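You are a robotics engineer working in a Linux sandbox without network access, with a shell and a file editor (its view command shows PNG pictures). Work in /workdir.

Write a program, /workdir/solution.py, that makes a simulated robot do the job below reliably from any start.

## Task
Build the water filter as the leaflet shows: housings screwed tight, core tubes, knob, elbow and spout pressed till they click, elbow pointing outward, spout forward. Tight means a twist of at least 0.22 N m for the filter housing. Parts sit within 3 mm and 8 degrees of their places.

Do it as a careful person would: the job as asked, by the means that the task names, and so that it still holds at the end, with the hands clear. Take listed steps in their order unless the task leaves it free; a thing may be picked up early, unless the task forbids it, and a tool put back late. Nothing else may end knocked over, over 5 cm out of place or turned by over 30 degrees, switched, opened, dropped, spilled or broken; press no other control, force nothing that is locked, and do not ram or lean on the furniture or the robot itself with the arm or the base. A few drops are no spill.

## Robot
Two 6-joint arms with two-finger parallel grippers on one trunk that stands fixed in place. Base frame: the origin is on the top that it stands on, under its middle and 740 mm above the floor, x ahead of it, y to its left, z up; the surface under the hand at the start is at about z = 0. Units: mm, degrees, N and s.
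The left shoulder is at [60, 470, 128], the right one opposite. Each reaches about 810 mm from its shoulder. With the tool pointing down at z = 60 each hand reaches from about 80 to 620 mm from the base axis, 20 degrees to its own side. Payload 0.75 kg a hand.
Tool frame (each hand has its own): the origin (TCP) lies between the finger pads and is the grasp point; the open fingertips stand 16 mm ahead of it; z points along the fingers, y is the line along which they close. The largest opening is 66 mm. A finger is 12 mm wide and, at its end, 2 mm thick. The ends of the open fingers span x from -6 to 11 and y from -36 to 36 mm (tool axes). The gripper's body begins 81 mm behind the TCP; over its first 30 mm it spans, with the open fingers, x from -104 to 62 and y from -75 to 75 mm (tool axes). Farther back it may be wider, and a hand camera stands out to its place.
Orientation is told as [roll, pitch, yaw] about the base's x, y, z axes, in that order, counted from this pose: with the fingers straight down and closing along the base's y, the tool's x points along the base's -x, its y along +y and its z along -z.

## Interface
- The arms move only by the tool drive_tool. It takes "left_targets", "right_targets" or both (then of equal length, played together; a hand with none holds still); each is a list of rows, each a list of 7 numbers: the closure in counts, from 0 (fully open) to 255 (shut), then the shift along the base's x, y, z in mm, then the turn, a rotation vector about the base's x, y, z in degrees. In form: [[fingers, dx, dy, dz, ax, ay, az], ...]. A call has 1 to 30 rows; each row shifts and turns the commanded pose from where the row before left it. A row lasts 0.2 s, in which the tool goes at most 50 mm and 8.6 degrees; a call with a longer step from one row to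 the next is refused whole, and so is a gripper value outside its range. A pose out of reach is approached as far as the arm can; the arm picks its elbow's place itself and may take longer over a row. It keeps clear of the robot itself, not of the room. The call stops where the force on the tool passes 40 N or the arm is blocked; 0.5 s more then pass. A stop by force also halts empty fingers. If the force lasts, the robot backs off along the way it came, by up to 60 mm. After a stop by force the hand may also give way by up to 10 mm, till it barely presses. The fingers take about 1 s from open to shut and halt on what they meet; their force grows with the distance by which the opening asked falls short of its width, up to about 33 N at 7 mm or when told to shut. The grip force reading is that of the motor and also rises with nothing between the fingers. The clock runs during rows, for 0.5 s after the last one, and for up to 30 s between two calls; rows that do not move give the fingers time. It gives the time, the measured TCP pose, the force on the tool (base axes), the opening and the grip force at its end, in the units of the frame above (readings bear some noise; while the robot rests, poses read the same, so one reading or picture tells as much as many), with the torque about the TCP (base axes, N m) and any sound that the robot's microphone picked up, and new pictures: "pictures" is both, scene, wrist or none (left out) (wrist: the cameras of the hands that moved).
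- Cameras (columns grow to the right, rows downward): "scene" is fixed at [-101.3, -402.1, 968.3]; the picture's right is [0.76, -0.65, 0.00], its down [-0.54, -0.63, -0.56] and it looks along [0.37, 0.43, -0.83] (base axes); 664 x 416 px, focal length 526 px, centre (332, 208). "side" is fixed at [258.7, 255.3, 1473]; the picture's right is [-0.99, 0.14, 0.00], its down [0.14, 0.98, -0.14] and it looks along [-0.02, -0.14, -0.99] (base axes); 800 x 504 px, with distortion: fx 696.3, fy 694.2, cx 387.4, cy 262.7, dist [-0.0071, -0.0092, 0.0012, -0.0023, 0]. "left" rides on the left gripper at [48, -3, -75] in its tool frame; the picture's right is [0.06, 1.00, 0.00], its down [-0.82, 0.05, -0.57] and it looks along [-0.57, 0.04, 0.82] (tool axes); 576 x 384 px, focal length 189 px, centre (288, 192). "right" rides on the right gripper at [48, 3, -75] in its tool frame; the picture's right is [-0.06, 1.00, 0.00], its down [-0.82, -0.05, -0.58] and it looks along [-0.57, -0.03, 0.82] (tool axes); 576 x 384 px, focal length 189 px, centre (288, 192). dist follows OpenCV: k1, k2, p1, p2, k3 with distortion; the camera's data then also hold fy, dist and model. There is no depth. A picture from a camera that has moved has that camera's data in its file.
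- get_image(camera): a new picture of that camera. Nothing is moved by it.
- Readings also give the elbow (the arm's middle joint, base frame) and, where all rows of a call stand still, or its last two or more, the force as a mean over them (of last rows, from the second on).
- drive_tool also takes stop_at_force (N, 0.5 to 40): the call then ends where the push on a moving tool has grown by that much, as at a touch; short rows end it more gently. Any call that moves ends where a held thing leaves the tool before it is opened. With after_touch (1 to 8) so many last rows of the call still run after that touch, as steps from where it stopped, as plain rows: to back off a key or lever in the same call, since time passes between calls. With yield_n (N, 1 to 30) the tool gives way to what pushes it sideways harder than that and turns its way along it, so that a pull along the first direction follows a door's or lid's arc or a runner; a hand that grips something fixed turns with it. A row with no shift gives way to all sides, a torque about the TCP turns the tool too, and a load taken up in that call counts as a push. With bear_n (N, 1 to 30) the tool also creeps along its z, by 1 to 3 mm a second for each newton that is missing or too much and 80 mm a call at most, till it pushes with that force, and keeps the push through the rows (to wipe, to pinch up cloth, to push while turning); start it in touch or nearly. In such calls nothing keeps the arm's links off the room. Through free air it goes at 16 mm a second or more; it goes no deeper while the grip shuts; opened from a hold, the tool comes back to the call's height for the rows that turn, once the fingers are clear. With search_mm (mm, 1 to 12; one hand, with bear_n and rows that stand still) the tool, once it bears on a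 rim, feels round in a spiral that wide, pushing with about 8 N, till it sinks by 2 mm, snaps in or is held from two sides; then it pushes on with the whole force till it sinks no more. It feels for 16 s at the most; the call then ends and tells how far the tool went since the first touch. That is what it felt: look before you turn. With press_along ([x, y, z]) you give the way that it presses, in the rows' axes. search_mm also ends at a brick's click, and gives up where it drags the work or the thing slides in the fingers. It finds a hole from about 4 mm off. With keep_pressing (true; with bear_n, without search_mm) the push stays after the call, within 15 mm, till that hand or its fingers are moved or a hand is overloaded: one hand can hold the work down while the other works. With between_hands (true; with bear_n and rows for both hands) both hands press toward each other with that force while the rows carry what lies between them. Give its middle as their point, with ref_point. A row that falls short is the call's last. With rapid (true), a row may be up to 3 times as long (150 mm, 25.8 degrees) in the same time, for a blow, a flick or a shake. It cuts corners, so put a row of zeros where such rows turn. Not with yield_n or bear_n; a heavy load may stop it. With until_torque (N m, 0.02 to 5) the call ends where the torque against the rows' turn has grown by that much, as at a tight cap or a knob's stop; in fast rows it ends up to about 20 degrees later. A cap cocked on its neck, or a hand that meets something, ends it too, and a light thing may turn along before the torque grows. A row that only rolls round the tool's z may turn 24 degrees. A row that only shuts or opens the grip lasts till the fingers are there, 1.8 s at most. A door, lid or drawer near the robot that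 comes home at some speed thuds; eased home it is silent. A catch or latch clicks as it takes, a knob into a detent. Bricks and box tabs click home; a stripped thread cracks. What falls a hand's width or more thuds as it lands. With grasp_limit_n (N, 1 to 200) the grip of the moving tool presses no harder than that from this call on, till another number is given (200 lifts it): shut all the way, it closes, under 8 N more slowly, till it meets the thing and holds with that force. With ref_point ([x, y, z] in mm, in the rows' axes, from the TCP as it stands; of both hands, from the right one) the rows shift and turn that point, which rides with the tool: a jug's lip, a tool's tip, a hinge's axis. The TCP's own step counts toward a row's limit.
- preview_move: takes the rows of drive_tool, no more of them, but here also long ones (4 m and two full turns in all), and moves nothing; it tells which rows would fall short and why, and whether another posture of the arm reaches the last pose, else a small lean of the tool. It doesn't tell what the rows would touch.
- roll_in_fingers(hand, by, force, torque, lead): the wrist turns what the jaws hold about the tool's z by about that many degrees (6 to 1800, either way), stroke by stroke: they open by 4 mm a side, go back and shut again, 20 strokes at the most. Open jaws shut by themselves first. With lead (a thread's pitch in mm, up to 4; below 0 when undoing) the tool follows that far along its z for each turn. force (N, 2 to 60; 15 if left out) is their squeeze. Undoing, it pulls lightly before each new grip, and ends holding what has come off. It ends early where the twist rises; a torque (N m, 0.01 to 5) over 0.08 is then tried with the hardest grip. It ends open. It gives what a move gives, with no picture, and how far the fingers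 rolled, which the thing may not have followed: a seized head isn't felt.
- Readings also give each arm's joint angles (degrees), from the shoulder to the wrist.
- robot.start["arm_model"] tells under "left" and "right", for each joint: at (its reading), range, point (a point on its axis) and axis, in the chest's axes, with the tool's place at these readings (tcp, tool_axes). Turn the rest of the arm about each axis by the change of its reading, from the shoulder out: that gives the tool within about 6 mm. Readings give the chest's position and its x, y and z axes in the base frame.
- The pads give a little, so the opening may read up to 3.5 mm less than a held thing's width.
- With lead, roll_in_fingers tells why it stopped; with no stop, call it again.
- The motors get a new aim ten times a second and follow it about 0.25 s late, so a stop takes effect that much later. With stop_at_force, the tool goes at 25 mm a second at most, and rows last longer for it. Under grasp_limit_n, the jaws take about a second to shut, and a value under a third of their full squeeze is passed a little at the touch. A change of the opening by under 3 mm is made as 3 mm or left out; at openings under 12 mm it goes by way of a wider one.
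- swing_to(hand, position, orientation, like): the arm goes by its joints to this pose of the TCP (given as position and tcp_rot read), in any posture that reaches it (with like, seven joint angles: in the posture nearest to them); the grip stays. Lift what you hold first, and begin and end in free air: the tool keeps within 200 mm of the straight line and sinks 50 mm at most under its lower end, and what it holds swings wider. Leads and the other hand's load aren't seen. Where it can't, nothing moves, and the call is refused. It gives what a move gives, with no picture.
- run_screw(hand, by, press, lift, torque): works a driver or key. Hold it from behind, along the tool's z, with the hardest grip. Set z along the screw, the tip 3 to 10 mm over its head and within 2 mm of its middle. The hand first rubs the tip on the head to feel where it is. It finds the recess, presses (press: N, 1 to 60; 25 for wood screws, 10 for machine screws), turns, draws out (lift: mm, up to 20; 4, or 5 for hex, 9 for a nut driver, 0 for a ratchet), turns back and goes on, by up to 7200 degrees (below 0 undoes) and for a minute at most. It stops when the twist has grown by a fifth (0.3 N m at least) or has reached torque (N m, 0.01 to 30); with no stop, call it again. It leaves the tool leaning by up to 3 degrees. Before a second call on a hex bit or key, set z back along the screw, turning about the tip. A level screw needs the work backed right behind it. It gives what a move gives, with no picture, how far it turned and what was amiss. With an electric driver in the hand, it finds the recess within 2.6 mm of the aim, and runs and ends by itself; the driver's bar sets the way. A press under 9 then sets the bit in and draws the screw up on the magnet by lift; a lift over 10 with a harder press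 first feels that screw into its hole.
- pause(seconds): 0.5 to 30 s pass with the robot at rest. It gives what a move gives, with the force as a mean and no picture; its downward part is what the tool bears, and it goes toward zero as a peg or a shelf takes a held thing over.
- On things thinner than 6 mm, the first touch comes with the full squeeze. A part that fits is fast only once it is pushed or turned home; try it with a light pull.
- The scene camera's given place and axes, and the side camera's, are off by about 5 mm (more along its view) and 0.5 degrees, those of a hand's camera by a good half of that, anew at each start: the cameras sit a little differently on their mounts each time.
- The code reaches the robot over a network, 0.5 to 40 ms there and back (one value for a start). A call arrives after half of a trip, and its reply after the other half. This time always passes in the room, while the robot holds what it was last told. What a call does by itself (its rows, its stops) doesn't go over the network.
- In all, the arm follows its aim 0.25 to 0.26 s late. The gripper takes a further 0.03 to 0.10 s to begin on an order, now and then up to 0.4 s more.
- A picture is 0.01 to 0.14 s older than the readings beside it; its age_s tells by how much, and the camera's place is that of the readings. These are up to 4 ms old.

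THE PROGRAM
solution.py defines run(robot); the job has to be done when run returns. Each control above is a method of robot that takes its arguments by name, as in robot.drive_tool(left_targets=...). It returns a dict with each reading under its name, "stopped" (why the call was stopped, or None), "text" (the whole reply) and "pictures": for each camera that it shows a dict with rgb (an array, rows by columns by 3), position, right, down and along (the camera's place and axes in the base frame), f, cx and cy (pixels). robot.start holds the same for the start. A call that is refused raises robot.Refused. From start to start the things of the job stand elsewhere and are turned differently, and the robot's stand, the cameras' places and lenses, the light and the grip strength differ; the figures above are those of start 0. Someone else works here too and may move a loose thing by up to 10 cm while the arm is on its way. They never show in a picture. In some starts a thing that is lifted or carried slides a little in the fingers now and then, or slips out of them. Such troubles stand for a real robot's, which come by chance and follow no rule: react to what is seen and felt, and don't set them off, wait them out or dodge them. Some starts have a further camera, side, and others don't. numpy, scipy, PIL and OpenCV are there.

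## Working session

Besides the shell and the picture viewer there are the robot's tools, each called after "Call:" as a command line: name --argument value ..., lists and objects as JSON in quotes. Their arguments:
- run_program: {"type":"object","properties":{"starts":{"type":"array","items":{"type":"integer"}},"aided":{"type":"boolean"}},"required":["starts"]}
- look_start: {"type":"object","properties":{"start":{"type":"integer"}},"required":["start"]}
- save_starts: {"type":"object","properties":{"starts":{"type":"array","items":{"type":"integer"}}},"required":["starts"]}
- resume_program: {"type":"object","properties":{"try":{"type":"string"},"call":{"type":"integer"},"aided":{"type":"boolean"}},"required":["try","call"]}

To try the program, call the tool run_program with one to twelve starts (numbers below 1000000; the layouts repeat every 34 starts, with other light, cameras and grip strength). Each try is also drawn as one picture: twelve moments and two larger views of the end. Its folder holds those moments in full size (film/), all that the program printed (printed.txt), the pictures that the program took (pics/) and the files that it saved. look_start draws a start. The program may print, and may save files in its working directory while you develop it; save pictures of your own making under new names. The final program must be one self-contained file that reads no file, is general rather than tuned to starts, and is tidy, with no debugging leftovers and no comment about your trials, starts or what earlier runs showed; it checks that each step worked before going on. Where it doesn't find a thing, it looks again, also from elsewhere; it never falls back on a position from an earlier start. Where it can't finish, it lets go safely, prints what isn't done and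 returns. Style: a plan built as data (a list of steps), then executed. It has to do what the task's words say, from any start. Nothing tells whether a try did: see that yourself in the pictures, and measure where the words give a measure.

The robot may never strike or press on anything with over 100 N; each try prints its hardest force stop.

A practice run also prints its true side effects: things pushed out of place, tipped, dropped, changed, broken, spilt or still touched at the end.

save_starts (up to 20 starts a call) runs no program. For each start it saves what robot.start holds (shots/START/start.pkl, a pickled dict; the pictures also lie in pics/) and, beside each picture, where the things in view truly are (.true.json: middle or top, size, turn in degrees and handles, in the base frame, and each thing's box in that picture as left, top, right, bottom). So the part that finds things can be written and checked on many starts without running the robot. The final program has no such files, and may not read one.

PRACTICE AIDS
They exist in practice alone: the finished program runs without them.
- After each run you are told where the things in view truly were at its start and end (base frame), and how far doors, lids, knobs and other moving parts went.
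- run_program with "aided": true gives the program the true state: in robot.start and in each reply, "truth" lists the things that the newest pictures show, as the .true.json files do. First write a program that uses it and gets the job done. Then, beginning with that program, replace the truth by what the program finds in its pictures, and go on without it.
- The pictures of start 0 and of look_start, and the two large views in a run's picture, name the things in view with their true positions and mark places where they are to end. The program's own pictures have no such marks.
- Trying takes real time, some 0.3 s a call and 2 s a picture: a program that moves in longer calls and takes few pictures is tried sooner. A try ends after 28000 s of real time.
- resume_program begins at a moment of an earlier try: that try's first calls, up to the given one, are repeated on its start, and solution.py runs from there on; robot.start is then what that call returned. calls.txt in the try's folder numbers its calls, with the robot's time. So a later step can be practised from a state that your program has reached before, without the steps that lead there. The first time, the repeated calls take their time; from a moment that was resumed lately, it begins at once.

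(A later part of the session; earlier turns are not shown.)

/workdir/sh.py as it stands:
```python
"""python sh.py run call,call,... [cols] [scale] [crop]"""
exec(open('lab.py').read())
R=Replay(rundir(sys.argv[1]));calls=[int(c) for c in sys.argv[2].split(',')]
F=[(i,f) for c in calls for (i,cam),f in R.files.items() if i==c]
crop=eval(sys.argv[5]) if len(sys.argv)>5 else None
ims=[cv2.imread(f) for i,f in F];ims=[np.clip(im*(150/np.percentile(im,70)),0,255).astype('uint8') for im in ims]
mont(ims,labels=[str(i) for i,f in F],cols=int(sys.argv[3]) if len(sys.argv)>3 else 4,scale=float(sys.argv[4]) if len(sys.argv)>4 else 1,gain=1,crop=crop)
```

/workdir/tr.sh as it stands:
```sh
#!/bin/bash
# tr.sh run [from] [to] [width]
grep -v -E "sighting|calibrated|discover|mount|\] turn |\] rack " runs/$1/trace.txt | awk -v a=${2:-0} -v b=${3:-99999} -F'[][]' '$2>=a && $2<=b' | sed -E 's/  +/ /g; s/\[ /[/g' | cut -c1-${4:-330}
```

```bash
cd /workdir && cat src/plan.py src/arm.py
```

```text
# ---------------------------------------------------------------- choosing grasps and ways

TURNS = np.array([spun(a) for a in range(0, 360, 15)])
FAR, MARGIN, FOREARM, LONGEST = 25.0, 20.0, 43.0, 599.0


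def robot_fixtures(arms):
    """The parts of the robot that stand on the table: its mast and the arms' feet."""
    mast = [Tube(50, 0, 36, GREY), Tube(42, 36, 110, BLACK), rod((0, 0, 90), (-180, 0, 640), 26, BLACK)]
    feet = [Tube(108, 0, 16, BLACK), Tube(60, 16, 160, BLACK), Box((-200, -48, 0), (0, 48, 58), BLACK)]
    return [Body("mast", mast, np.eye(4))] + [Body("foot", feet, at(*arm.kin.shoulder[:2])) for arm in arms]


def placed(poses, spheres):
    """The middles of a set of spheres, for each of many poses."""
    return spheres[:, :3] @ poses[:, :3, :3].transpose(0, 2, 1) + poses[:, None, :3, 3]


def clearances(bodies, poses, spheres, arm=None):
    """For each pose of a set of spheres, and of the forearm of an arm that has its tool there, the least distance
    (up to FAR) from the table and from each body. What is only vaguely known never counts as touched."""
    points, sizes = placed(poses, spheres), spheres[:, 3]
    if arm:
        elbow, wrist = arm.kin.elbow(arm.kin.inverse(poses)), poses[:, :3, 3] - poses[:, :3, 2] * arm.kin.hand
        points = np.hstack([points, elbow[:, None] + np.linspace(0, 0.9, 10)[:, None] * (wrist - elbow)[:, None]])
        sizes = np.r_[sizes, np.full(10, FOREARM)]
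    flat, radii = points.reshape(-1, 3), np.tile(sizes, len(poses))
    least = [np.minimum((points[..., 2] - sizes).min(1), FAR)]
    for body in bodies:
        away = flat - body.middle
        near = np.flatnonzero(np.einsum("ij,ij->i", away, away) < (body.reach + radii + FAR) ** 2)
        if len(near):
            gaps = np.full(len(flat), FAR)
            gaps[near] = np.minimum(body.gap(flat[near], FAR + radii[near]) - radii[near], FAR)
            least.append(np.maximum(gaps.reshape(len(poses), -1).min(1), -np.inf if isinstance(body, Body) else 1.0))
    return np.array(least).T


def shoulder_room(arm, poses):
    """About how far the hand is from the space round its shoulder that the robot keeps free."""
    return np.linalg.norm(poses[..., :3, 3] - 70 * poses[..., :3, 2] - np.r_[arm.kin.shoulder[:2], 60], axis=-1) - 180


def self_clearance(arm, poses, q):
    """How far the hand stays from its own arm and shoulder."""
    spheres = hand_spheres(FULL_OPENING)[-20:-3]
    points, elbow = placed(poses, spheres), arm.kin.elbow(q)
    wrist = poses[:, :3, 3] - poses[:, :3, 2] * arm.kin.hand
    least = np.maximum(shoulder_room(arm, poses), 0.4 * shoulder_room(arm, poses) + 15)
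    for a, b in ((elbow, 0.2 * elbow + 0.8 * wrist), (arm.kin.shoulder + 0 * elbow, elbow)):
        along, to = (b - a)[:, None], points - a[:, None]
        share = np.clip(np.sum(to * along, -1) / np.sum(along * along, -1), 0, 1)
        least = np.minimum(least, (np.linalg.norm(to - share[..., None] * along, axis=-1) - spheres[:, 3] - 30).min(1))
    return least


class Grasps:
    """All ways to hold a kind of part: tool poses in its frame, by class (grip and tilt) and by turn about its axis."""

    def __init__(self, kind, grips):
        self.classes = [(grip, tilt) for grip in grips for tilt in grip.tilts]
        self.tools = np.array([TURNS @ hand_pose((0, grip.aside, grip.height), 0, tilt) @ at(-PAD_X, 0, grip.depth - FINGERTIP)
                               for grip, tilt in self.classes])
        self.cost = np.full(self.tools.shape[:2], np.inf)
        for row, (grip, _) in enumerate(self.classes):
            itself = Body(kind.name, [*kind.solids, *kind.guards * (not grip.lying)], at(0, 0, 1000))
            self.cost[row, clearances([itself], itself.T @ self.tools[row], hand_spheres(grip.width + 2)).min(1) > 0.3] = grip.cost


def approach_opening(grip):
    return min(grip.width + 16, FULL_OPENING)


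def release_opening(grip):
    return min(grip.width + 10, FULL_OPENING)


def pose_costs(arm, tools, opening, rise, bodies, slack=0.0, slope=0.0, presses=False):
    """What it costs an arm to stand at each tool pose and that much above it; infinite where it can't,
    even with its limits eased by slack (mm and degrees). The fingers have to close about level, or up to a slope.
    An arm that presses should be well bent, as a stretched one reads forces that are not there."""
    raised = at(0, 0, rise) @ tools
    q, above = arm.kin.inverse(tools), arm.kin.inverse(raised)
    tilt = np.degrees(np.arccos(np.clip(-tools[:, 2, 2], -1, 1)))
    level = (tilt < 96 + slack) & (np.abs(tools[:, 2, 1]) < 0.13 + 0.03 * slack + slope)
    good = np.flatnonzero(arm.allows(q, slack) & arm.allows(above, 2 * slack) & level)
    cost = np.full(len(tools), np.inf)
    if len(good):
        q, above, tilt = q[good], above[good], tilt[good]
        gaps = clearances(bodies, tools[good], hand_spheres(opening), arm)
        own = np.minimum(self_clearance(arm, tools[good], q), self_clearance(arm, raised[good], above))
        price = (tilt / 35) ** 2 + np.sum(2 * np.clip(1 - gaps[:, 1:] / 10, 0, 1) ** 2, axis=1)
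        price += (np.maximum(46 - above[:, 2], 0) / 10) ** 2 + (np.maximum(30 - q[:, 4], 0) / 12) ** 2
        price += (np.maximum(tools[good, 2, :3] @ arm.mount[:3, 2] + 0.55, 0) / 0.4) ** 2 + presses * np.clip(64 - q[:, 2], 0, 15) / 3
        price += (q[:, 3] / 70) ** 2 + 0.3 * (q[:, 5] / 120) ** 2 + 4 * np.clip(1 - own / 25, 0, 1) ** 2
        price += np.maximum(20 - shoulder_room(arm, tools[good]), 0) / 6
        for T in arm.shunned:
            alike = np.einsum("nij,ij->n", tools[good, :3, :3], T[:3, :3]) > 2.85
            price += 4 * (alike & (np.linalg.norm(tools[good, :3, 3] - T[:3, 3], axis=1) < 25))
        cost[good] = np.where((gaps.min(1) > 0.8 - slack) & (own > 3 - slack), price, np.inf)
    return cost


def grasp_costs(arm, kind, T, opening, rise, bodies, presses=False):
    """The cost of each of a kind's grasps, with the part at T."""
    grasps, costs = kind.grasps, np.full(kind.grasps.cost.shape, np.inf)
    for grip in T[2, 2] < 0.6 and [grip for grip in kind.grips if grip.lying] or kind.grips:
        rows = [k for k, (other, _) in enumerate(grasps.classes) if other is grip]
        usable = np.isfinite(grasps.cost[rows])
        some = np.full(usable.shape, np.inf)
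        slope = np.hypot(*T[:2, 2]) if T[2, 2] > 0.85 else 0.0
        some[usable] = pose_costs(arm, T @ grasps.tools[rows][usable], opening(grip), rise, bodies, 0, slope, presses)
        costs[rows] = some
    return costs


@dataclass
class Transfer:
    """A way to take a part, and where to put it down first if it can't go straight to its place."""
    cost: float
    arm: Arm
    part: Part
    grasp: tuple
    stopover: np.ndarray


class Ways:
    """For each arm and grasp of a part: what it costs to take it, and to get it to its place from there on."""

    def __init__(self, arms, part, take, leave):
        self.arms, self.part, self.take = arms, part, take + part.kind.grasps.cost
        self.leave, self.over, self.stopovers = self.leaving(leave), np.zeros(leave.shape, int), [None]

    def leaving(self, costs):
        """A round part may be left with any turn."""
        return np.broadcast_to(costs.min(2, keepdims=True), costs.shape) if self.part.kind.round else costs

    def widen(self, stopovers):
        """Also allow for putting the part down at one of these poses and taking it anew."""
        known = self.leave + self.part.kind.grasps.cost
        for T, costs in stopovers:
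            onward = self.leaving(costs) + (costs + known).min() + 2
            self.over[onward < self.leave] = len(self.stopovers)
            self.leave = np.minimum(self.leave, onward)
            self.stopovers.append(T)

    def bar(self, transfer):
        self.take[(self.arms.index(transfer.arm), *transfer.grasp)] = np.inf

    def best(self):
        total = self.take + self.leave
        index = np.unravel_index(total.argmin(), total.shape)
        return Transfer(total[index], self.arms[index[0]], self.part, index[1:], self.stopovers[self.over[index]])


def part_spheres(part):
    """Spheres that cover a part, in its own frame."""
    spheres = []
    for solid in part.solids:
        size = min(solid.radius, 9.0)
        for z in np.linspace(solid.z0, solid.z1, int((solid.z1 - solid.z0) / 14) + 2):
            ring = TURNS[::3, :3, 0] * (solid.radius - 0.5 * size) + z * EZ if solid.radius > 9 else [z * EZ]
            spheres += [(*p, 0.7 * size) for p in apply(solid.frame, ring)]
    return np.array(spheres)


def lowest(part, T):
    """The height of a part's lowest point at a pose."""
    return min(apply(T @ solid.frame, solid.outline(np.zeros(3), 4.0)[0])[:, 2].min() for solid in part.solids)


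def lifted(arm, q, level):
    """The joint pose with the tool raised to a level: drawn in if the arm is too short, and leant if the wrist can't bend so far."""
    T = arm.kin.forward(q)
    if T[2, 3] >= level:
        return q
    T[2, 3] = level
    wrist = apply(T, (0, 0, -arm.kin.hand)) - arm.kin.shoulder
    T[:2, 3] += min(np.sqrt(max(LONGEST ** 2 - wrist[2] ** 2, 0)) - np.hypot(*wrist[:2]), 0) * unit(wrist[:2])
    return arm.within(arm.kin.inverse(T))


def between(arm, a, b, step=38.0):
    """Joint poses from a to b, at most a row apart."""
    shares = np.linspace(0, 1, 9)
    poses = [arm.kin.forward(a + (b - a) * s) for s in shares]
    steps = np.array([difference(B, A) for A, B in zip(poses, poses[1:])])
    count = int(8 * max(np.linalg.norm(steps[:, :3], axis=1).max() / step, np.linalg.norm(steps[:, 3:], axis=1).max() / 7.6)) + 1
    return [a + (b - a) * k / count for k in range(1, count + 1)]


def arch(arm, start, end, level, detour, steps):
    """Joint poses straight up from start to a level, across by way of a detour's poses, and straight down to end."""
    def climb(q, step):
        low = arm.kin.forward(q)[2, 3]
        return [q] + [lifted(arm, q, z) for z in np.linspace(low, level, int(np.ceil(max(level - low, 0) / step)) + 1)[1:]]

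    up, down = climb(start, steps[0]), climb(end, steps[2])[::-1]
    corners = [up[-1], *detour, down[0]]
    return np.array(up + [q for a, b in zip(corners, corners[1:]) for q in between(arm, a, b, steps[1])] + down[1:])


def crowding(arm, path, bodies, spheres):
    """How much a way through joint poses lacks of its margin to things; near its ends less is asked."""
    poses = np.array([arm.kin.forward(q) for q in path])
    gaps = np.c_[clearances(bodies, poses, spheres, arm), self_clearance(arm, poses, path)]
    away = np.linalg.norm(poses[:, None, :3, 3] - poses[[0, -1], :3, 3], axis=2)
    wanted = np.minimum((gaps[[0, -1]] + 0.25 * np.maximum(away[..., None] - 20, 0) - 2).min(1), MARGIN)
    return np.sum(np.maximum(wanted - gaps, 0) ** 2 * (1 + 9 * (gaps < 3)))


def route(arm, goal, bodies):
    """A way to a tool pose: up as far as is needed, across (by a detour, if need be), and down."""
    start, end = arm.q, arm.kin.inverse(goal)
    spheres = hand_spheres(max(arm.width, FULL_OPENING * (1 - arm.closure / 255)))
    if arm.part:
        held = part_spheres(arm.part)
        spheres = np.vstack([spheres, np.c_[apply(arm.carried, held[:, :3]), held[:, 3]]])
    if np.linalg.norm(goal[:2, 3] - arm.T[:2, 3]) > 120:
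        bodies = bodies + [Body("loose things", [Box((-900, -900, 0), (900, 900, 60), GREY)], np.eye(4))]
    levels, chance, options = np.arange(min(arm.T[2, 3], goal[2, 3], 400), 420, 20), np.random.default_rng(0), []
    for attempt, level in enumerate([*levels, *chance.choice(levels, 60)]):
        detour, price = [], 0.05 * level
        if attempt >= len(levels):
            halfway = (lifted(arm, start, level) + lifted(arm, end, level)) / 2
            detour = [arm.within(halfway + chance.normal((0, -10, 0, 0, 0, 0), (15, 12, 20, 25, 20, 30)))]
            price = 60 + 0.3 * arm.kin.forward(detour[0])[2, 3]
        options.append((crowding(arm, arch(arm, start, end, level, detour, (18, 18, 18)), bodies, spheres), price, level, detour))
        if min(option[0] for option in options) <= (300 if attempt + 1 >= len(levels) else 0):
            break
    lack, _, level, detour = min(options, key=lambda option: option[0] + option[1])
    if lack > 30 or detour: trace("route", round(lack), len(options), round(level), len(detour))  # dbg
    return list(arch(arm, start, end, level, detour, (30, 38, 25))[1:])


def backed_off(tool, part, clear):
    """A tool pose drawn back and up until its fingers are clear of a part by so much."""
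    poses = np.array([at(*unit(EZ - tool[:3, 2]) * way) @ tool for way in range(6, 160, 2)])
    return poses[np.argmax(clearances([part], poses, hand_spheres(0)).min(1) >= clear)]


# ---------------------------------------------------------------- the arms

PAD_X, FINGERTIP, FULL_OPENING, TOUCH = 3.0, 16.0, 66.0, 6.0
STIFFNESS = np.array([90.0, 165.0, 180.0, 22.0, 55.0, 12.0])
JITTER = np.array([0.08, 0.1, 0.1, 0.12, 0.12, 0.12])
LOWEST, HIGHEST = np.array([-170, -98, 24, -110, 12, -166]), np.array([170, 66, 170, 110, 121, 166])


class Interrupted(Exception):
    """The robot ended a move early."""


def hand_spheres(opening):
    """Spheres (x, y, z, radius) in the tool frame that cover the fingers and then the hand."""
    finger = []
    for z in (15.0, 10.0, 3.0, -6.0, -18.0, -33.0, -50.0, -68.0):
        back = min(FINGERTIP - z, 66) / 66
        radius = 1.0 + 4.0 * back
        for x in np.linspace(-0.5 - 21 * back, 7.4 + 12 * back, 3):
            finger += [(x, opening / 2 + y, z, radius) for y in (radius + 5 * back ** 2, 1 + 25 * back)]
    finger = np.array(finger)
    bar = [(x, y, -92, 23) for x in (-8, 8) for y in (-60, -40, -20, 0, 20, 40, 60)]
    rest = [(54, 0, -83, 25), (-92, 0, -120, 36), (-55, 0, -125, 22), (0, 0, -130, 42), (0, 0, -165, 42), (0, 0, -200, 45)]
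    return np.vstack([finger, finger * (1, -1, 1, 1), bar, rest])


def reading(reply, hand):
    return pose(Rotation.from_euler("xyz", reply[hand + "_tcp_rot"], degrees=True).as_matrix() @ TOOL_DOWN,
                reply[hand + "_position"])


class Arm:
    """Moves one soft arm to true poses: it allows for the joints' offsets, sag and friction, and learns the latter."""

    def __init__(self, robot, hand):
        self.robot, self.hand, self.reply = robot, hand, robot.start
        self.kin = Kinematics(robot.start, hand)
        self.side = np.sign(self.kin.shoulder[1])
        self.offset, self.learnt = np.zeros(6), {1: np.zeros(6), -1: np.zeros(6)}
        self.aim = reading(robot.start, hand)
        self.mount = inv(self.aim) @ camera_pose(robot.start["pictures"][hand])
        self.closure, self.heard, self.shunned = 0.0, "", []
        self.part, self.grip, self.pinch, self.carried, self.sureness = None, None, None, None, 0.0

    @property
    def q(self):
        return self.kin.inverse(reading(self.reply, self.hand)) + self.offset

    @property
    def T(self):
        return self.kin.forward(self.q)

    @property
    def width(self):
        return self.reply[self.hand + "_width"]

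    def within(self, q, slack=0.0):
        """The nearest joint pose that is inside the ranges."""
        return np.clip(q, LOWEST + self.offset - slack, HIGHEST + self.offset + slack)

    def allows(self, q, slack=0.0):
        return np.all(q == self.within(q, slack), axis=-1)

    def body(self):
        """The moving links, as they stand."""
        q = self.q
        T, points, _ = self.kin.chain(q)
        knee = self.kin.shoulder + turn(EZ, q[0]) @ turn(EY, q[1]) @ EZ * 300
        solids = [rod(points[0], knee, 25, BLACK), rod(knee, points[2], 42, BLACK), rod(points[2], points[3], 34, BLACK),
                  Tube(44, -235, -111, BLACK, 0, T), Box((-30, -80, -111), (64, 80, -50), BLACK, T),
                  Box((-125, -28, -150), (-30, 28, -88), BLACK, T), Box((-14, -50, -50), (18, 50, 18), BLACK, T)]
        return Body(self.hand + " arm", solids, np.eye(4))

    def lag(self, q, way):
        """How far each joint's command has to lead to move it that way (+1 or -1), or to hold it (0)."""
        lever = self.kin.upper * np.sin(np.radians(q[1] + self.kin.crank)) + self.kin.fore * np.sin(np.radians(q[1] + q[2]))
        up = np.array([0.11, 0.6 - 0.0018 * lever, 0.1, 0.21, 0.17, 0.18]) + self.learnt[1]
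        down = np.array([-0.11, -0.45 - 0.0041 * lever, -0.75, -0.21, -0.3, -0.18]) + self.learnt[-1]
        return (up + down) / 2 + way * (up - down) / 2

    def learn(self, way, before):
        """Correct the friction bands from where a free move came to rest."""
        q = self.q
        lag = self.kin.inverse(self.aim) + self.offset - q
        moved = way * (q - before) > 0.15
        beyond = np.maximum(lag - self.lag(q, 1), 0) + np.minimum(lag - self.lag(q, -1), 0)
        error = np.clip(np.where(moved, lag - self.lag(q, way), beyond), -1.5, 1.5)
        gain = np.where(np.abs(error) > 0.4, 0.7, 0.35)
        for edge in (1, -1):
            share = np.where(np.where(moved, way, np.sign(beyond)) == edge, 1.0, 0.4)
            self.learnt[edge] = np.clip(self.learnt[edge] + error * gain * share, -1.2, 1.2)

    def note(self, reply):
        self.reply = reply
        self.heard += "".join(line for line in reply["text"].split("\n") if line.startswith("heard"))
        told = [l for l in reply["text"].split("\n") if not l.startswith(("left", "right", "chest", "t:", "stops so", "picture"))]  # dbg
        if told: trace("TOLD", *told)  # dbg
        if "commanded pose is now the measured one" in reply["text"]:
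            self.aim = reading(reply, self.hand)
        return reply

    def drive(self, rows, **options):
        reply = self.robot.drive_tool(**{self.hand + "_targets": rows}, **options)
        for row in rows:
            self.aim = nudged(self.aim, np.array(row[1:]))
        return self.note(reply)

    def play(self, commands, picture=False, still=0):
        """Send joint commands as rows, and then some rows that stand still."""
        rows, aim = [], self.aim
        for q in commands:
            T = self.kin.forward(self.within(q, 4) - self.offset)
            step, aim = difference(T, aim), T
            count = int(max(np.linalg.norm(step[:3]) / 48, np.linalg.norm(step[3:]) / 8.4)) + 1
            rows += [[self.closure, *(step / count).tolist()]] * count
        rows += [[self.closure] + [0.0] * 6] * still
        for first in range(0, len(rows), 30):
            some = rows[first:first + 30]
            shown = "wrist" if picture and first + 30 >= len(rows) else "none"
            reply = self.drive(some, pictures=shown)
            if reply["stopped"]:
                raise Interrupted(reply["stopped"])
            if "out of reach" in reply["text"]:
                self.aim = self.kin.forward(self.q - self.offset + self.lag(self.q, 0))
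                raise Interrupted("a pose was out of reach")

    def reaches(self, path):
        """Whether the robot would let the arm pass through some joint poses."""
        poses = [self.aim] + [self.kin.forward(q - self.offset) for q in path[::-len(path) // 30][::-1]]
        rows = [[self.closure, *difference(B, A).tolist()] for A, B in zip(poses, poses[1:])]
        return "fall short" not in self.robot.preview_move(**{self.hand + "_targets": rows})["text"]

    def swing(self, T):
        """Go by the joints to a pose as it is read."""
        angles = Rotation.from_matrix(T[:3, :3] @ TOOL_DOWN).as_euler("xyz", degrees=True)
        reply = self.robot.swing_to(hand=self.hand, position=T[:3, 3].tolist(), orientation=angles.tolist(),
                                    like=self.reply[self.hand + "_joint angles"])
        self.aim = T
        self.note(reply)

    def resync(self):
        """Command the present aim outright, since rows only add to it and their sum drifts."""
        before = self.T  # dbg
        with suppress(self.robot.Refused):
            self.swing(self.aim)
        trace("resync", self.hand, difference(self.T, before)[:3], self.learnt[1], self.learnt[-1])  # dbg

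    def follow(self, path, picture=False, free=True, start=None):
        """Pass through joint poses, taking up each joint's friction before it has to move or turn back."""
        commands, way = [], np.zeros(6)
        last = turned_at = self.q if start is None else start
        for index, q in enumerate(path):
            change = q - last
            ahead = path[min(index + 2, len(path) - 1)] - last
            new = np.where(np.abs(change) > 0.08, np.sign(change), np.where(np.abs(ahead) > 0.12, np.sign(ahead), way))
            if index == 0 or new[1] != way[1]:
                commands.append(last + self.lag(last, new))
            turned_at = np.where(new != way, last, turned_at)
            commands.append(q + self.lag(q, new))
            last, way = q, new
        self.play(commands, picture, still=int(picture))
        if free:
            self.learn(way, turned_at)

    def line(self, goal, step=20.0, start=None):
        """Joint poses along the straight way to a tool pose."""
        T = self.T if start is None else start
        change = difference(goal, T)
        count = int(max(np.linalg.norm(change[:3]) / step, np.linalg.norm(change[3:]) / 7)) + 1
        return [self.kin.inverse(nudged(T, change * k / count)) for k in range(1, count + 1)]

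    def nudge(self, goal, point, tolerance, free=True):
        """One small step toward a tool pose, with the joints that bring a point of the tool there most surely."""
        q, T = self.q, self.T
        J = np.radians(self.kin.jacobian(q))
        J = np.vstack([J[:3] + np.cross(J[3:].T, T[:3, :3] @ point).T, np.degrees(J[3:])]) / tolerance[:, None]
        wanted, options = difference(goal, T, point) / tolerance, []
        for chosen in itertools.product((0, 1), repeat=6):
            A = J * chosen
            change = np.linalg.solve(A.T @ A + 0.05 * np.eye(6), A.T @ wanted)
            options.append((np.sum((A @ change - wanted) ** 2) + 0.6 * np.sum((A * JITTER) ** 2) + 1e3 * (not any(chosen)), change))
        change = min(options, key=lambda option: option[0])[1]
        way = np.sign(change) * (np.abs(change) > 1e-6)
        self.play([q + self.lag(q, way), q + change + self.lag(q, way)])
        if free:
            self.learn(way, q)

    def settle(self, goal, point=(0, 0, 0), across=0.6, height=1.5, lean=0.8, tries=5):
        """Nudge until a point of the tool is where the goal has it. Returns the distance that is left."""
        tolerance = np.array([across, across, height, lean, lean, 2 * lean])
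        for attempt in range(tries + 1):
            error = difference(goal, self.T, point)
            trace("settle", attempt, error)  # dbg
            scaled = error / tolerance / (1 + 0.15 * attempt)
            if attempt == tries or max(np.hypot(*scaled[:2]), np.abs(scaled[2:]).max()) < 1:
                return np.linalg.norm(error[:3])
            self.nudge(goal, point, tolerance)

    def sink(self, goal, point):
        """Go down toward a tool pose in small steps, each from where the last one ended, so that no force builds up.
        Returns how far above the goal a point of the tool has come to rest."""
        above, stalls, lead = difference(self.T, goal, point)[2], 0, 0.0
        while above > 0.8 and stalls < (2 if self.reply[self.hand + "_contact_force"][2] > TOUCH else 5):
            self.nudge(at(0, 0, max(above - 3, -0.3) - lead) @ goal, point, np.array([0.6, 0.6, 0.8, 0.8, 0.8, 1.6]), free=False)
            before, above = above, difference(self.T, goal, point)[2]
            stalls = stalls + 1 if before - above < 0.6 else 0
            lead = lead + 1.5 if stalls else max(lead - (before - above), 0)
            trace("sink", difference(self.T, goal, point), self.reply[self.hand + "_contact_force"])  # dbg
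        return above

    def push(self, goal, force, point=(0, 0, 0), rows=4):
        """Lean toward a tool pose and beyond it, so that a point of the tool would press there with a force (N, base axes)."""
        start, q = self.q, self.kin.inverse(goal)
        torque = self.kin.jacobian(q).T @ np.r_[force, np.cross(goal[:3, :3] @ point, force)] / 1000
        change = q + np.degrees(torque / STIFFNESS) - start
        lead = self.lag(q, np.clip(change / 0.3, -1, 1))
        now = self.kin.inverse(self.aim) + self.offset - lead - start
        done = np.clip(now @ change / max(change @ change, 1e-6), 0, 1)
        self.play([start + lead + change * share for share in np.linspace(done, 1, rows + 1)], still=1)

    def relax(self):
        """Let the arm rest where it is, pressing on nothing."""
        with suppress(Interrupted):
            self.play([self.q + self.lag(self.q, 0)])

    def open_to(self, opening):
        """Set the opening for the rows to come."""
        self.closure = float(np.clip(255 * (1 - opening / FULL_OPENING), 0, 255))

    def fingers(self, opening, picture=False):
        self.open_to(opening)
        self.play([], picture, still=2)

    def rub(self, point, reach):
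        """Zigzag a point of the tool over a patch with the waist and the wrist, while it goes on pressing."""
        q, middle = self.q, self.kin.inverse(self.aim) + self.offset
        J = np.radians(self.kin.jacobian(q))
        levers = np.linalg.norm((J[:3] + np.cross(J[3:].T, self.T[:3, :3] @ point).T)[:2], axis=0)
        middle[0] = q[0] + self.lag(q, 0)[0]
        commands = np.tile(middle, (int(11 * reach) + 2, 1))
        commands[:-2, 0] += np.linspace(-1, 1, len(commands) - 2) * (reach / levers[0] + 0.15)
        commands[:-2, 4] += np.resize([1, 1, 0, -1, -1, 0], len(commands) - 2) * (reach / max(levers[4], 2) + 0.24 + 0.08 * levers[4])
        self.play(commands)

    def roll(self, degrees, pace, **options):
        """Turn the tool about its own z by so many degrees a row. Returns whether a torque stopped it."""
        count = int(np.ceil(abs(degrees) / pace))
        row = [self.closure, 0.0, 0.0, 0.0, *(self.aim[:3, 2] * degrees / count).tolist()]
        return bool(self.drive([row] * count, **options)["stopped"])

    def twist(self):
        """The torque with which the tool turns something about its z."""
        return -float(np.dot(self.reply[self.hand + "_wrist_torque"], self.T[:3, 2]))
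```

```bash
cd /workdir && ./tr.sh 026_start31 398 700 200 | grep -E "TROUBLE|confirm|choose|held|STEP|stood|near|discover" | head -50; python sh.py 026_start31 326,327,330,338,340,344,345,353 4 0.8
```

```text
[398] held housing 55.20 SLID 0.32 [0.5 0.22 -0.23 -0.46 -0.7 -0. ] 0.47 [0.3 0.11 6.68 -0.04 -11.71 -0.01]
[400] TROUBLE carbon housing stopped in row 8 (left hand): the force on the tool passed its limit at 40 N (the readings are from after the stop); the commanded pose is now the measured one
[404] held housing 55.20 0.29 [0.19 -0.15 0.04 0.01 0.02 0. ] 0.22 [2.69 -0.71 3.87 0.41 21.92 -0. ]
[407] TROUBLE carbon housing stopped in row 9 (left hand): the force on the tool passed its limit at 40 N (the readings are from after the stop); the commanded pose is now the measured one
[411] held housing 54.60 0.13 [0.38 0.13 0.02 0. -0. 0. ] 0.20 [-4.12 0.43 4.09 0.02 18.66 0. ]
[416] stood [0.68 -1.48 -4.21 0.23 -0.2 0.39]
[419] confirm housing 0.21 [5.14 -1.02 -0.21 -0. 0. 0. ] [0.21 0.14 0.09] 
[425] choose carbon housing right 10.18 72 90 0 [433.72 -185.08 28.76] [-0.14 0.99 0. 173.37 -207.9 28.76]
[427] confirm housing 0.61 [-0.62 0.45 -0.05 -0.13 0.17 -0.37] [0.61 0.61] 
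[428] confirm housing 0.47 [2.53 -2.45 -0.89 -0.27 0.35 0.44] [0.47 0.42 0.24] 
[432] held housing 53.20 0.26 [-2.13 -0.32 0.57 0.01 -0.44 -0.93] 0.36 [-4.82 0.39 3.32 0.02 -3.05 -0.54]
[433] held housing 53.20 0.27 [-0.89 -0.19 -0.7 -0. -0.97 0.32] 0.37 [-9.27 -0.78 -0.02 -0.01 4.21 -0.4 ]
[438] stood [0.21 -0.19 -2.25 -0.37 0.01 0.05]
[441] confirm housing 0.59 [4.71 -2.63 -0.32 0.05 0.01 -0.47] [0.59 0.41] 
[441] choose carbon housing left 7.17 92 -60 12 [177.82 -210.7 28.76] [0. 0. 1. 165. 150. 0.]
[443] confirm housing 0.57 [-1.92 -0.82 0.72 -0.09 -0.01 -1.23] [0.57 0.51] 
[444] confirm housing 0.64 [1.77 -1.02 -0.21 -0.25 -0.03 1.39] [0.64 0.61] 
[448] held housing 54.30 0.52 [-0.12 -0.24 0.23 -0.34 -0.14 -0.59] 0.52 [-0.13 -0.23 0.24 -0.44 -0.14 -0.76]
[449] held housing 54.60 0.22 [0.48 -0.12 0.23 0. 0.32 0. ] 0.14 [-1.33 -0.37 8.32 -0.08 14.93 -0.1 ]
[452] stood [3.12 -2.29 19.56 -0.95 -1.76 0.67]
[455] confirm housing 0.12 [-6.49 6.18 0.04 -0.01 -0.01 0. ] [0.12 0.08] 
[457] choose carbon housing left 7.83 72 -60 12 [188.39 125.77 27.52] [0. 0. 1. 180. 225. 0.]
[458] confirm housing 0.56 [0.52 -0.48 0.95 0.39 -0.43 -1.24] [0.56 0.52] 
[459] confirm housing 0.47 [1.34 -0.39 0.33 -0.21 0.22 3.44] [0.47 0.43 0.23] 
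[463] held housing 54.30 0.42 [-0.53 0.33 -0.22 0.45 -1.39 0.76] 0.37 [0.03 -0.53 1.58 0.26 -3.09 0.48]
[464] held housing 54.10 0.05 [0.75 -0.02 -0.02 0.01 0.22 0.01] 0.09 [6.23 -0.53 -2.97 0.09 -5.46 0.18]
[467] stood [0.17 -0.56 3.43 -0.25 0.05 0.28]
[470] confirm housing 0.12 [-8.02 8.26 0.17 0. 0.03 -0. ] [0.12 0.07] 
[472] choose carbon housing right 9.12 92 -60 12 [204.95 229.26 27.33] [0. 0. 1. 135. -30. 0.]
[474] confirm housing 0.48 [-1.91 1.02 0.27 0.21 -0. 0.29] [0.48 0.46 0.38] 
[475] confirm housing 0.59 [2.35 1.25 -0.07 0.32 -0. -0.59] [0.59 0.59] 
[478] held housing 54.10 0.47 [-0.21 -0.16 0.05 -0.21 -0.02 -0.36] 0.53 [-0.22 -0.07 -0.11 -0.53 -0.26 -0.89]
[479] held housing 54.10 0.52 [-0.11 0.06 -0.26 -0.07 -0.27 -0.11] 0.44 [0.36 0.01 5.34 0.01 -3.32 0.02]
[483] stood [-0.52 0.21 -0.91 0.37 0.53 0.45]
[486] confirm housing 0.73 [-2.71 0.53 -0.41 -0.11 -0.2 -0. ] [0.73 0.58] 
[486] choose carbon housing left 0.19 110 0 8 [131.89 -28.9 0. ] None
[488] confirm housing 0.66 [3.93 -1.05 -0.51 0.31 0.13 -0. ] [0.66 0.66] 
[489] confirm housing 0.44 [0.74 0.46 0.28 0.03 0.01 -0. ] [0.44 0.44 0.35] 
[491] held housing 55.00 0.39 [-0.17 0.02 0.65 0.4 0.06 0. ] 0.44 [-1.67 0.09 3.71 0.07 -8.98 0.01]
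[492] held housing 55.00 0.45 [0.13 0.47 -0.37 -0.07 0.4 -0. ] 0.38 [-0.33 0.36 -6.99 -0.04 -15.02 -0. ]
[561] STEP mineral housing
[577] TROUBLE mineral housing no housing is to be seen
[597] TROUBLE mineral housing no housing is to be seen
[615] TROUBLE mineral housing no housing is to be seen
[642] TROUBLE mineral housing no housing is to be seen
[666] TROUBLE mineral housing no housing is to be seen
[691] TROUBLE mineral housing no housing is to be seen
```

View /workdir/v/a.png

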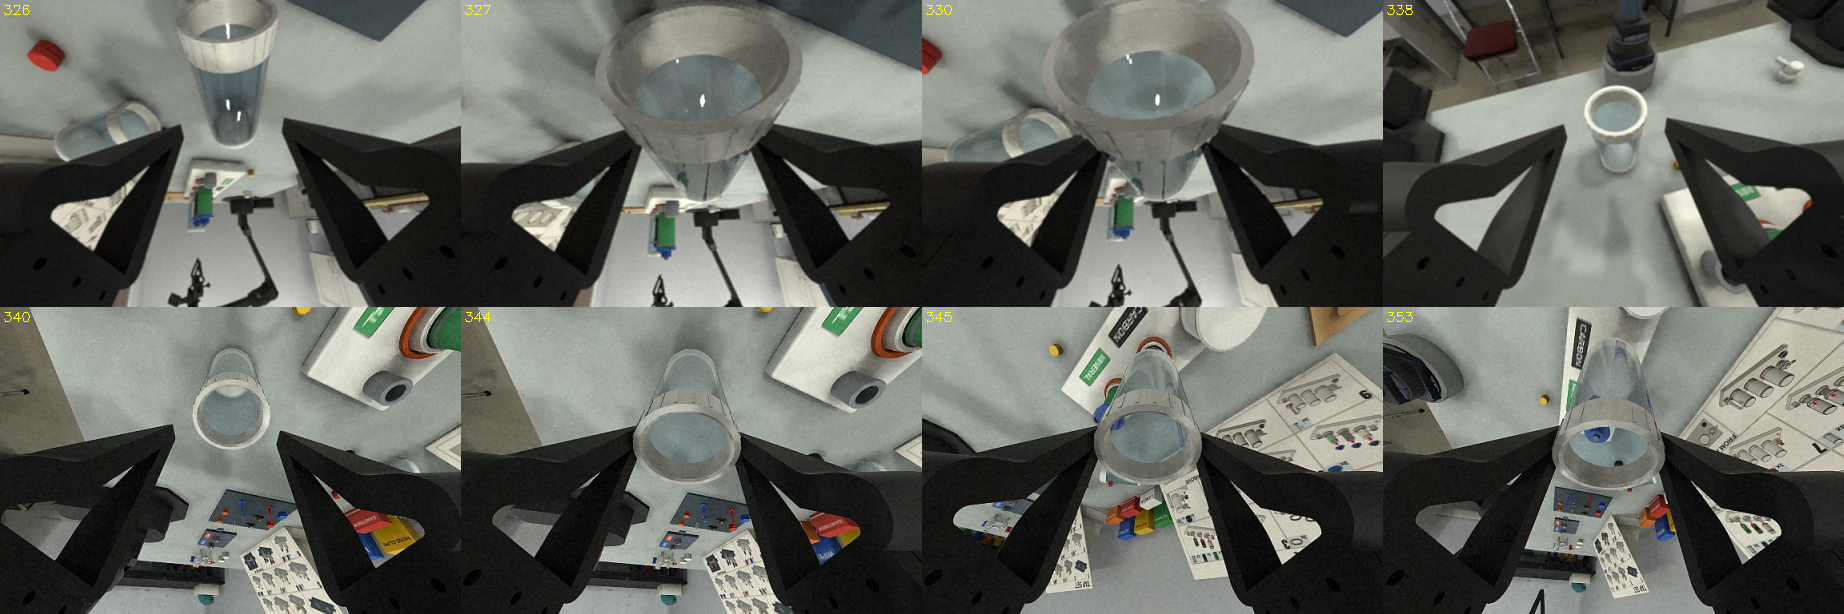

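```bash
cd /workdir && cat src/shapes.py | sed -n 1,172p | grep -n "def \|class " ; cat src/dev.py | head -70; ./tr.sh 026_start57 460 520 200 | grep -E "TROUBLE|confirm|choose|held|STEP|stood|near|discover"
```

```text
5:class Tube:
9:    def __init__(self, radius, z0, z1, colour, bore=0.0, frame=np.eye(4), inside=None, side=None, edges=True, creases=True):
19:    def cast(self, o, d):
41:    def outline(self, eye, step):
59:    def gap(self, p):
67:class Box:
70:    def __init__(self, low, high, colour, frame=np.eye(4), edges=True):
76:    def cast(self, o, d):
84:    def outline(self, eye, step):
97:    def gap(self, p):
102:def rod(a, b, radius, colour):
109:class Body:
112:    def __init__(self, name, solids, T=None):
119:    def middle(self):
122:    def moved(self, T):
127:    def outline(self, eye, step):
140:    def gap(self, points, within=1e4):
151:def cast(bodies, eye, rays):
156:    def grazing(centre, reach, among):


import pickle, time, traceback
np.set_printoptions(precision=2, suppress=True, linewidth=220)
_T = {'lines': [], 'n': 0, 't0': time.time(), 'echo': False, 'cpu': time.process_time()}
def trace(*a):
    s = f"[{_T['n']}] " + ' '.join(f'{x:.2f}' if isinstance(x, (float, np.floating)) else str(x) for x in a)
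    _T['lines'].append(s)
    if _T['echo']: print(s)
_T['snaps'] = []
def keep(tag, j, arm, **k):
    _T['snaps'].append(dict(tag=tag, n=_T['n'], hand=arm.hand, offset=[a.offset.copy() for a in j.arms], mount=[a.mount.copy() for a in j.arms], white=dict(j.white),
          reply=[{k: v for k, v in a.reply.items() if k not in ('pictures', 'text')} for a in j.arms], base=j.base.T.copy(), rack=j.rack.T.copy(), leaflet=j.leaflet.T.copy(),
          parts=[(p.name, p.T.copy(), p.seat) for p in j.parts], held=None if arm.part is None else (j.parts.index(arm.part), arm.grip.__dict__, arm.pinch, arm.carried), **k))
def _skipping(job, to_do):
    step = to_do[0]
    trace("STEP", step.what); _T['job'] = job
    try: job.perform(step)
    except Failure as trouble:
        print("NOT DONE", step.what, trouble); trace("NOT DONE", step.what, trouble); job.leave(); _T['bad'] = _T.get('bad', 0) + 1
        if _T['bad'] > 2: to_do[1:] = []
    to_do.pop(0); return True
Job.skipping = _skipping
class Rec:
    def __init__(s, robot):
        s.robot = robot; s.start = robot.start; s.Refused = robot.Refused; s.log = [('start', {}, s.strip(robot.start), time.time())]
    def strip(s, r):
        r = dict(r)
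        if r.get('pictures'): r['pictures'] = {c: {k: v for k, v in p.items() if k != 'rgb'} for c, p in r['pictures'].items()}
        return r
    def __getattr__(s, n):
        f = getattr(s.robot, n)
        def g(**k):
            _T['n'] += 1
            try: r = f(**k)
            except s.Refused as e:
                s.log.append((n, k, {'refused': str(e)}, time.time())); raise
            s.log.append((n, k, s.strip(r), time.time())); return r
        return g
    def save(s):
        pickle.dump(s.log, open('log.pkl', 'wb')); pickle.dump(_T['snaps'], open('snaps.pkl', 'wb')); open('trace.txt', 'w').write('\n'.join(_T['lines']) + '\n')
_plain_run = globals().get('run')
def main(robot): _plain_run(robot); measure_turn(_T["job"], "spout")
def tell_truth(robot):
    if 'truth' not in robot.start: return
    seen = {}
    for cam in robot.start['pictures']:
        t = robot.get_image(camera=cam)['truth']
        for x in (t['things'] if isinstance(t, dict) else t):
            if isinstance(x, dict) and any(k in x.get('name', '') for k in ('base', 'spout', 'elbow', 'knob')): seen[x['name']] = (x['centre'][2], x['yaw'], x['tilt'])
    print('TRUTH', seen)
def run(robot):
    rec = Rec(robot)
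    try: main(rec)
    except Exception: print(traceback.format_exc()[-900:]); trace(traceback.format_exc())
    finally:
        print('calls', _T['n'], 'real', int(time.time() - _T['t0']), 'cpu', int(time.process_time() - _T['cpu'])); rec.save()
def measure_turn(job, what):
    part = job.fitted.get(what); out = []
    if part is None: return
    try:
        for view in job.close_looks(apply(part.T, (15, 0, 115)), 160, 2):
            keep("final", job, view.arm, part=job.parts.index(part))
            T = job.see_base(view) @ part.seat
            bend, others = Body('b', part.solids[2:]), job.things([part]) + [Body('s', part.solids[:2], T)]
            sc, U = max((examine([view], bend.moved(T @ spun(y)), others, (0.7, 0.7, 0.5, 0.2, 0.2, 6)) for y in range(-24, 25, 6)), key=lambda o: o[0])
            out.append(f"{wrap(heading(U[:3, 0]) - heading(T[:3, 0])):.1f} ({sc:.2f})")
    except (Failure, Interrupted) as e: out.append(str(e))
    print('TURN', what, *out); job.leave()
[466] STEP mineral housing
[467] choose mineral housing right 10.26 72 60 0 [428.18 -276.98 28.91] [0. 0. 1. 285. 0. 0.]
[469] confirm housing 0.53 [-0.83 -3.46 2.79 0.02 0.11 1.29] [0.53 0.52] 
[470] confirm housing 0.45 [0.3 2.94 0.28 0. 0.03 0.2 ] [0.45 0.4 0.3 ] 
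[476] held housing 54.00 SLID 0.32 [-0.43 -0.81 -0.18 -0.2 0.72 0.35] 0.44 [-4.99 -0.31 2.62 0.02 -0.91 -0.04]
[478] held housing 54.00 0.31 [0.8 -0.05 0.48 0.02 -0.12 -0.04] 0.32 [7.83 0.27 -2.44 0.12 -5.65 -0.18]
[484] stood [-0.57 0.91 -2.97 0.7 0.58 -1.04]
[487] confirm housing 0.67 [-1.46 0.64 1.43 0.54 0.38 0. ] [0.67 0.48] 
[487] choose mineral housing left 0.00 110 0 10 [282.83 2.03 0. ] None
[489] confirm housing 0.55 [8.88 -4.59 2.76 -0.29 -0.18 0. ] [0.55 0.07] 
[489] choose mineral housing left 0.00 110 0 10 [291.71 -2.57 0. ] None
[490] confirm housing 0.56 [-0.1 0.81 3.52 0.1 -0.05 0. ] [0.56 0.56] 
[491] confirm housing 0.35 [-0.35 -0.32 -0.26 -0.27 -0.08 -0. ] [0.35 0.35 0.23] 
[493] held housing 55.90 0.35 [0.6 -0.59 -0.33 0.15 -0.71 0. ] 0.47 [-0.13 -0.13 3.86 -0.08 -11.87 -0.01]
[494] held housing 55.90 0.30 [-0.02 0.28 -0.22 -0.27 0.2 -0.01] 0.33 [0.06 0.18 -0.48 -0.36 0.26 -0.01]
[498] TROUBLE mineral housing stopped in row 2 (left hand): the force on the tool passed its limit at 40 N (the readings are from after the stop); the commanded pose is now the measured one
[502] held housing 54.30 0.18 [-0.15 0.01 0. -0.01 -0.2 -0. ] 0.23 [4.43 0.26 4.89 -0.41 -3.67 -0.02]
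[507] TROUBLE mineral housing stopped in row 12 (left hand): the force on the tool passed its limit at 40 N (the readings are from after the stop); the commanded pose is now the measured one
[511] held housing 54.30 SLID 0.08 [-1.8 0.15 -0.01 -0.11 -0.74 -0. ] 0.23 [4.46 0.02 4.3 0.03 -7.26 0. ]
[516] stood [0.74 0.34 -5.75 0.67 0.23 -0.17]
[519] confirm housing 0.08 [-1.38 7.37 -0.01 0.01 -0. 0. ] [0.08 0.02] 
```

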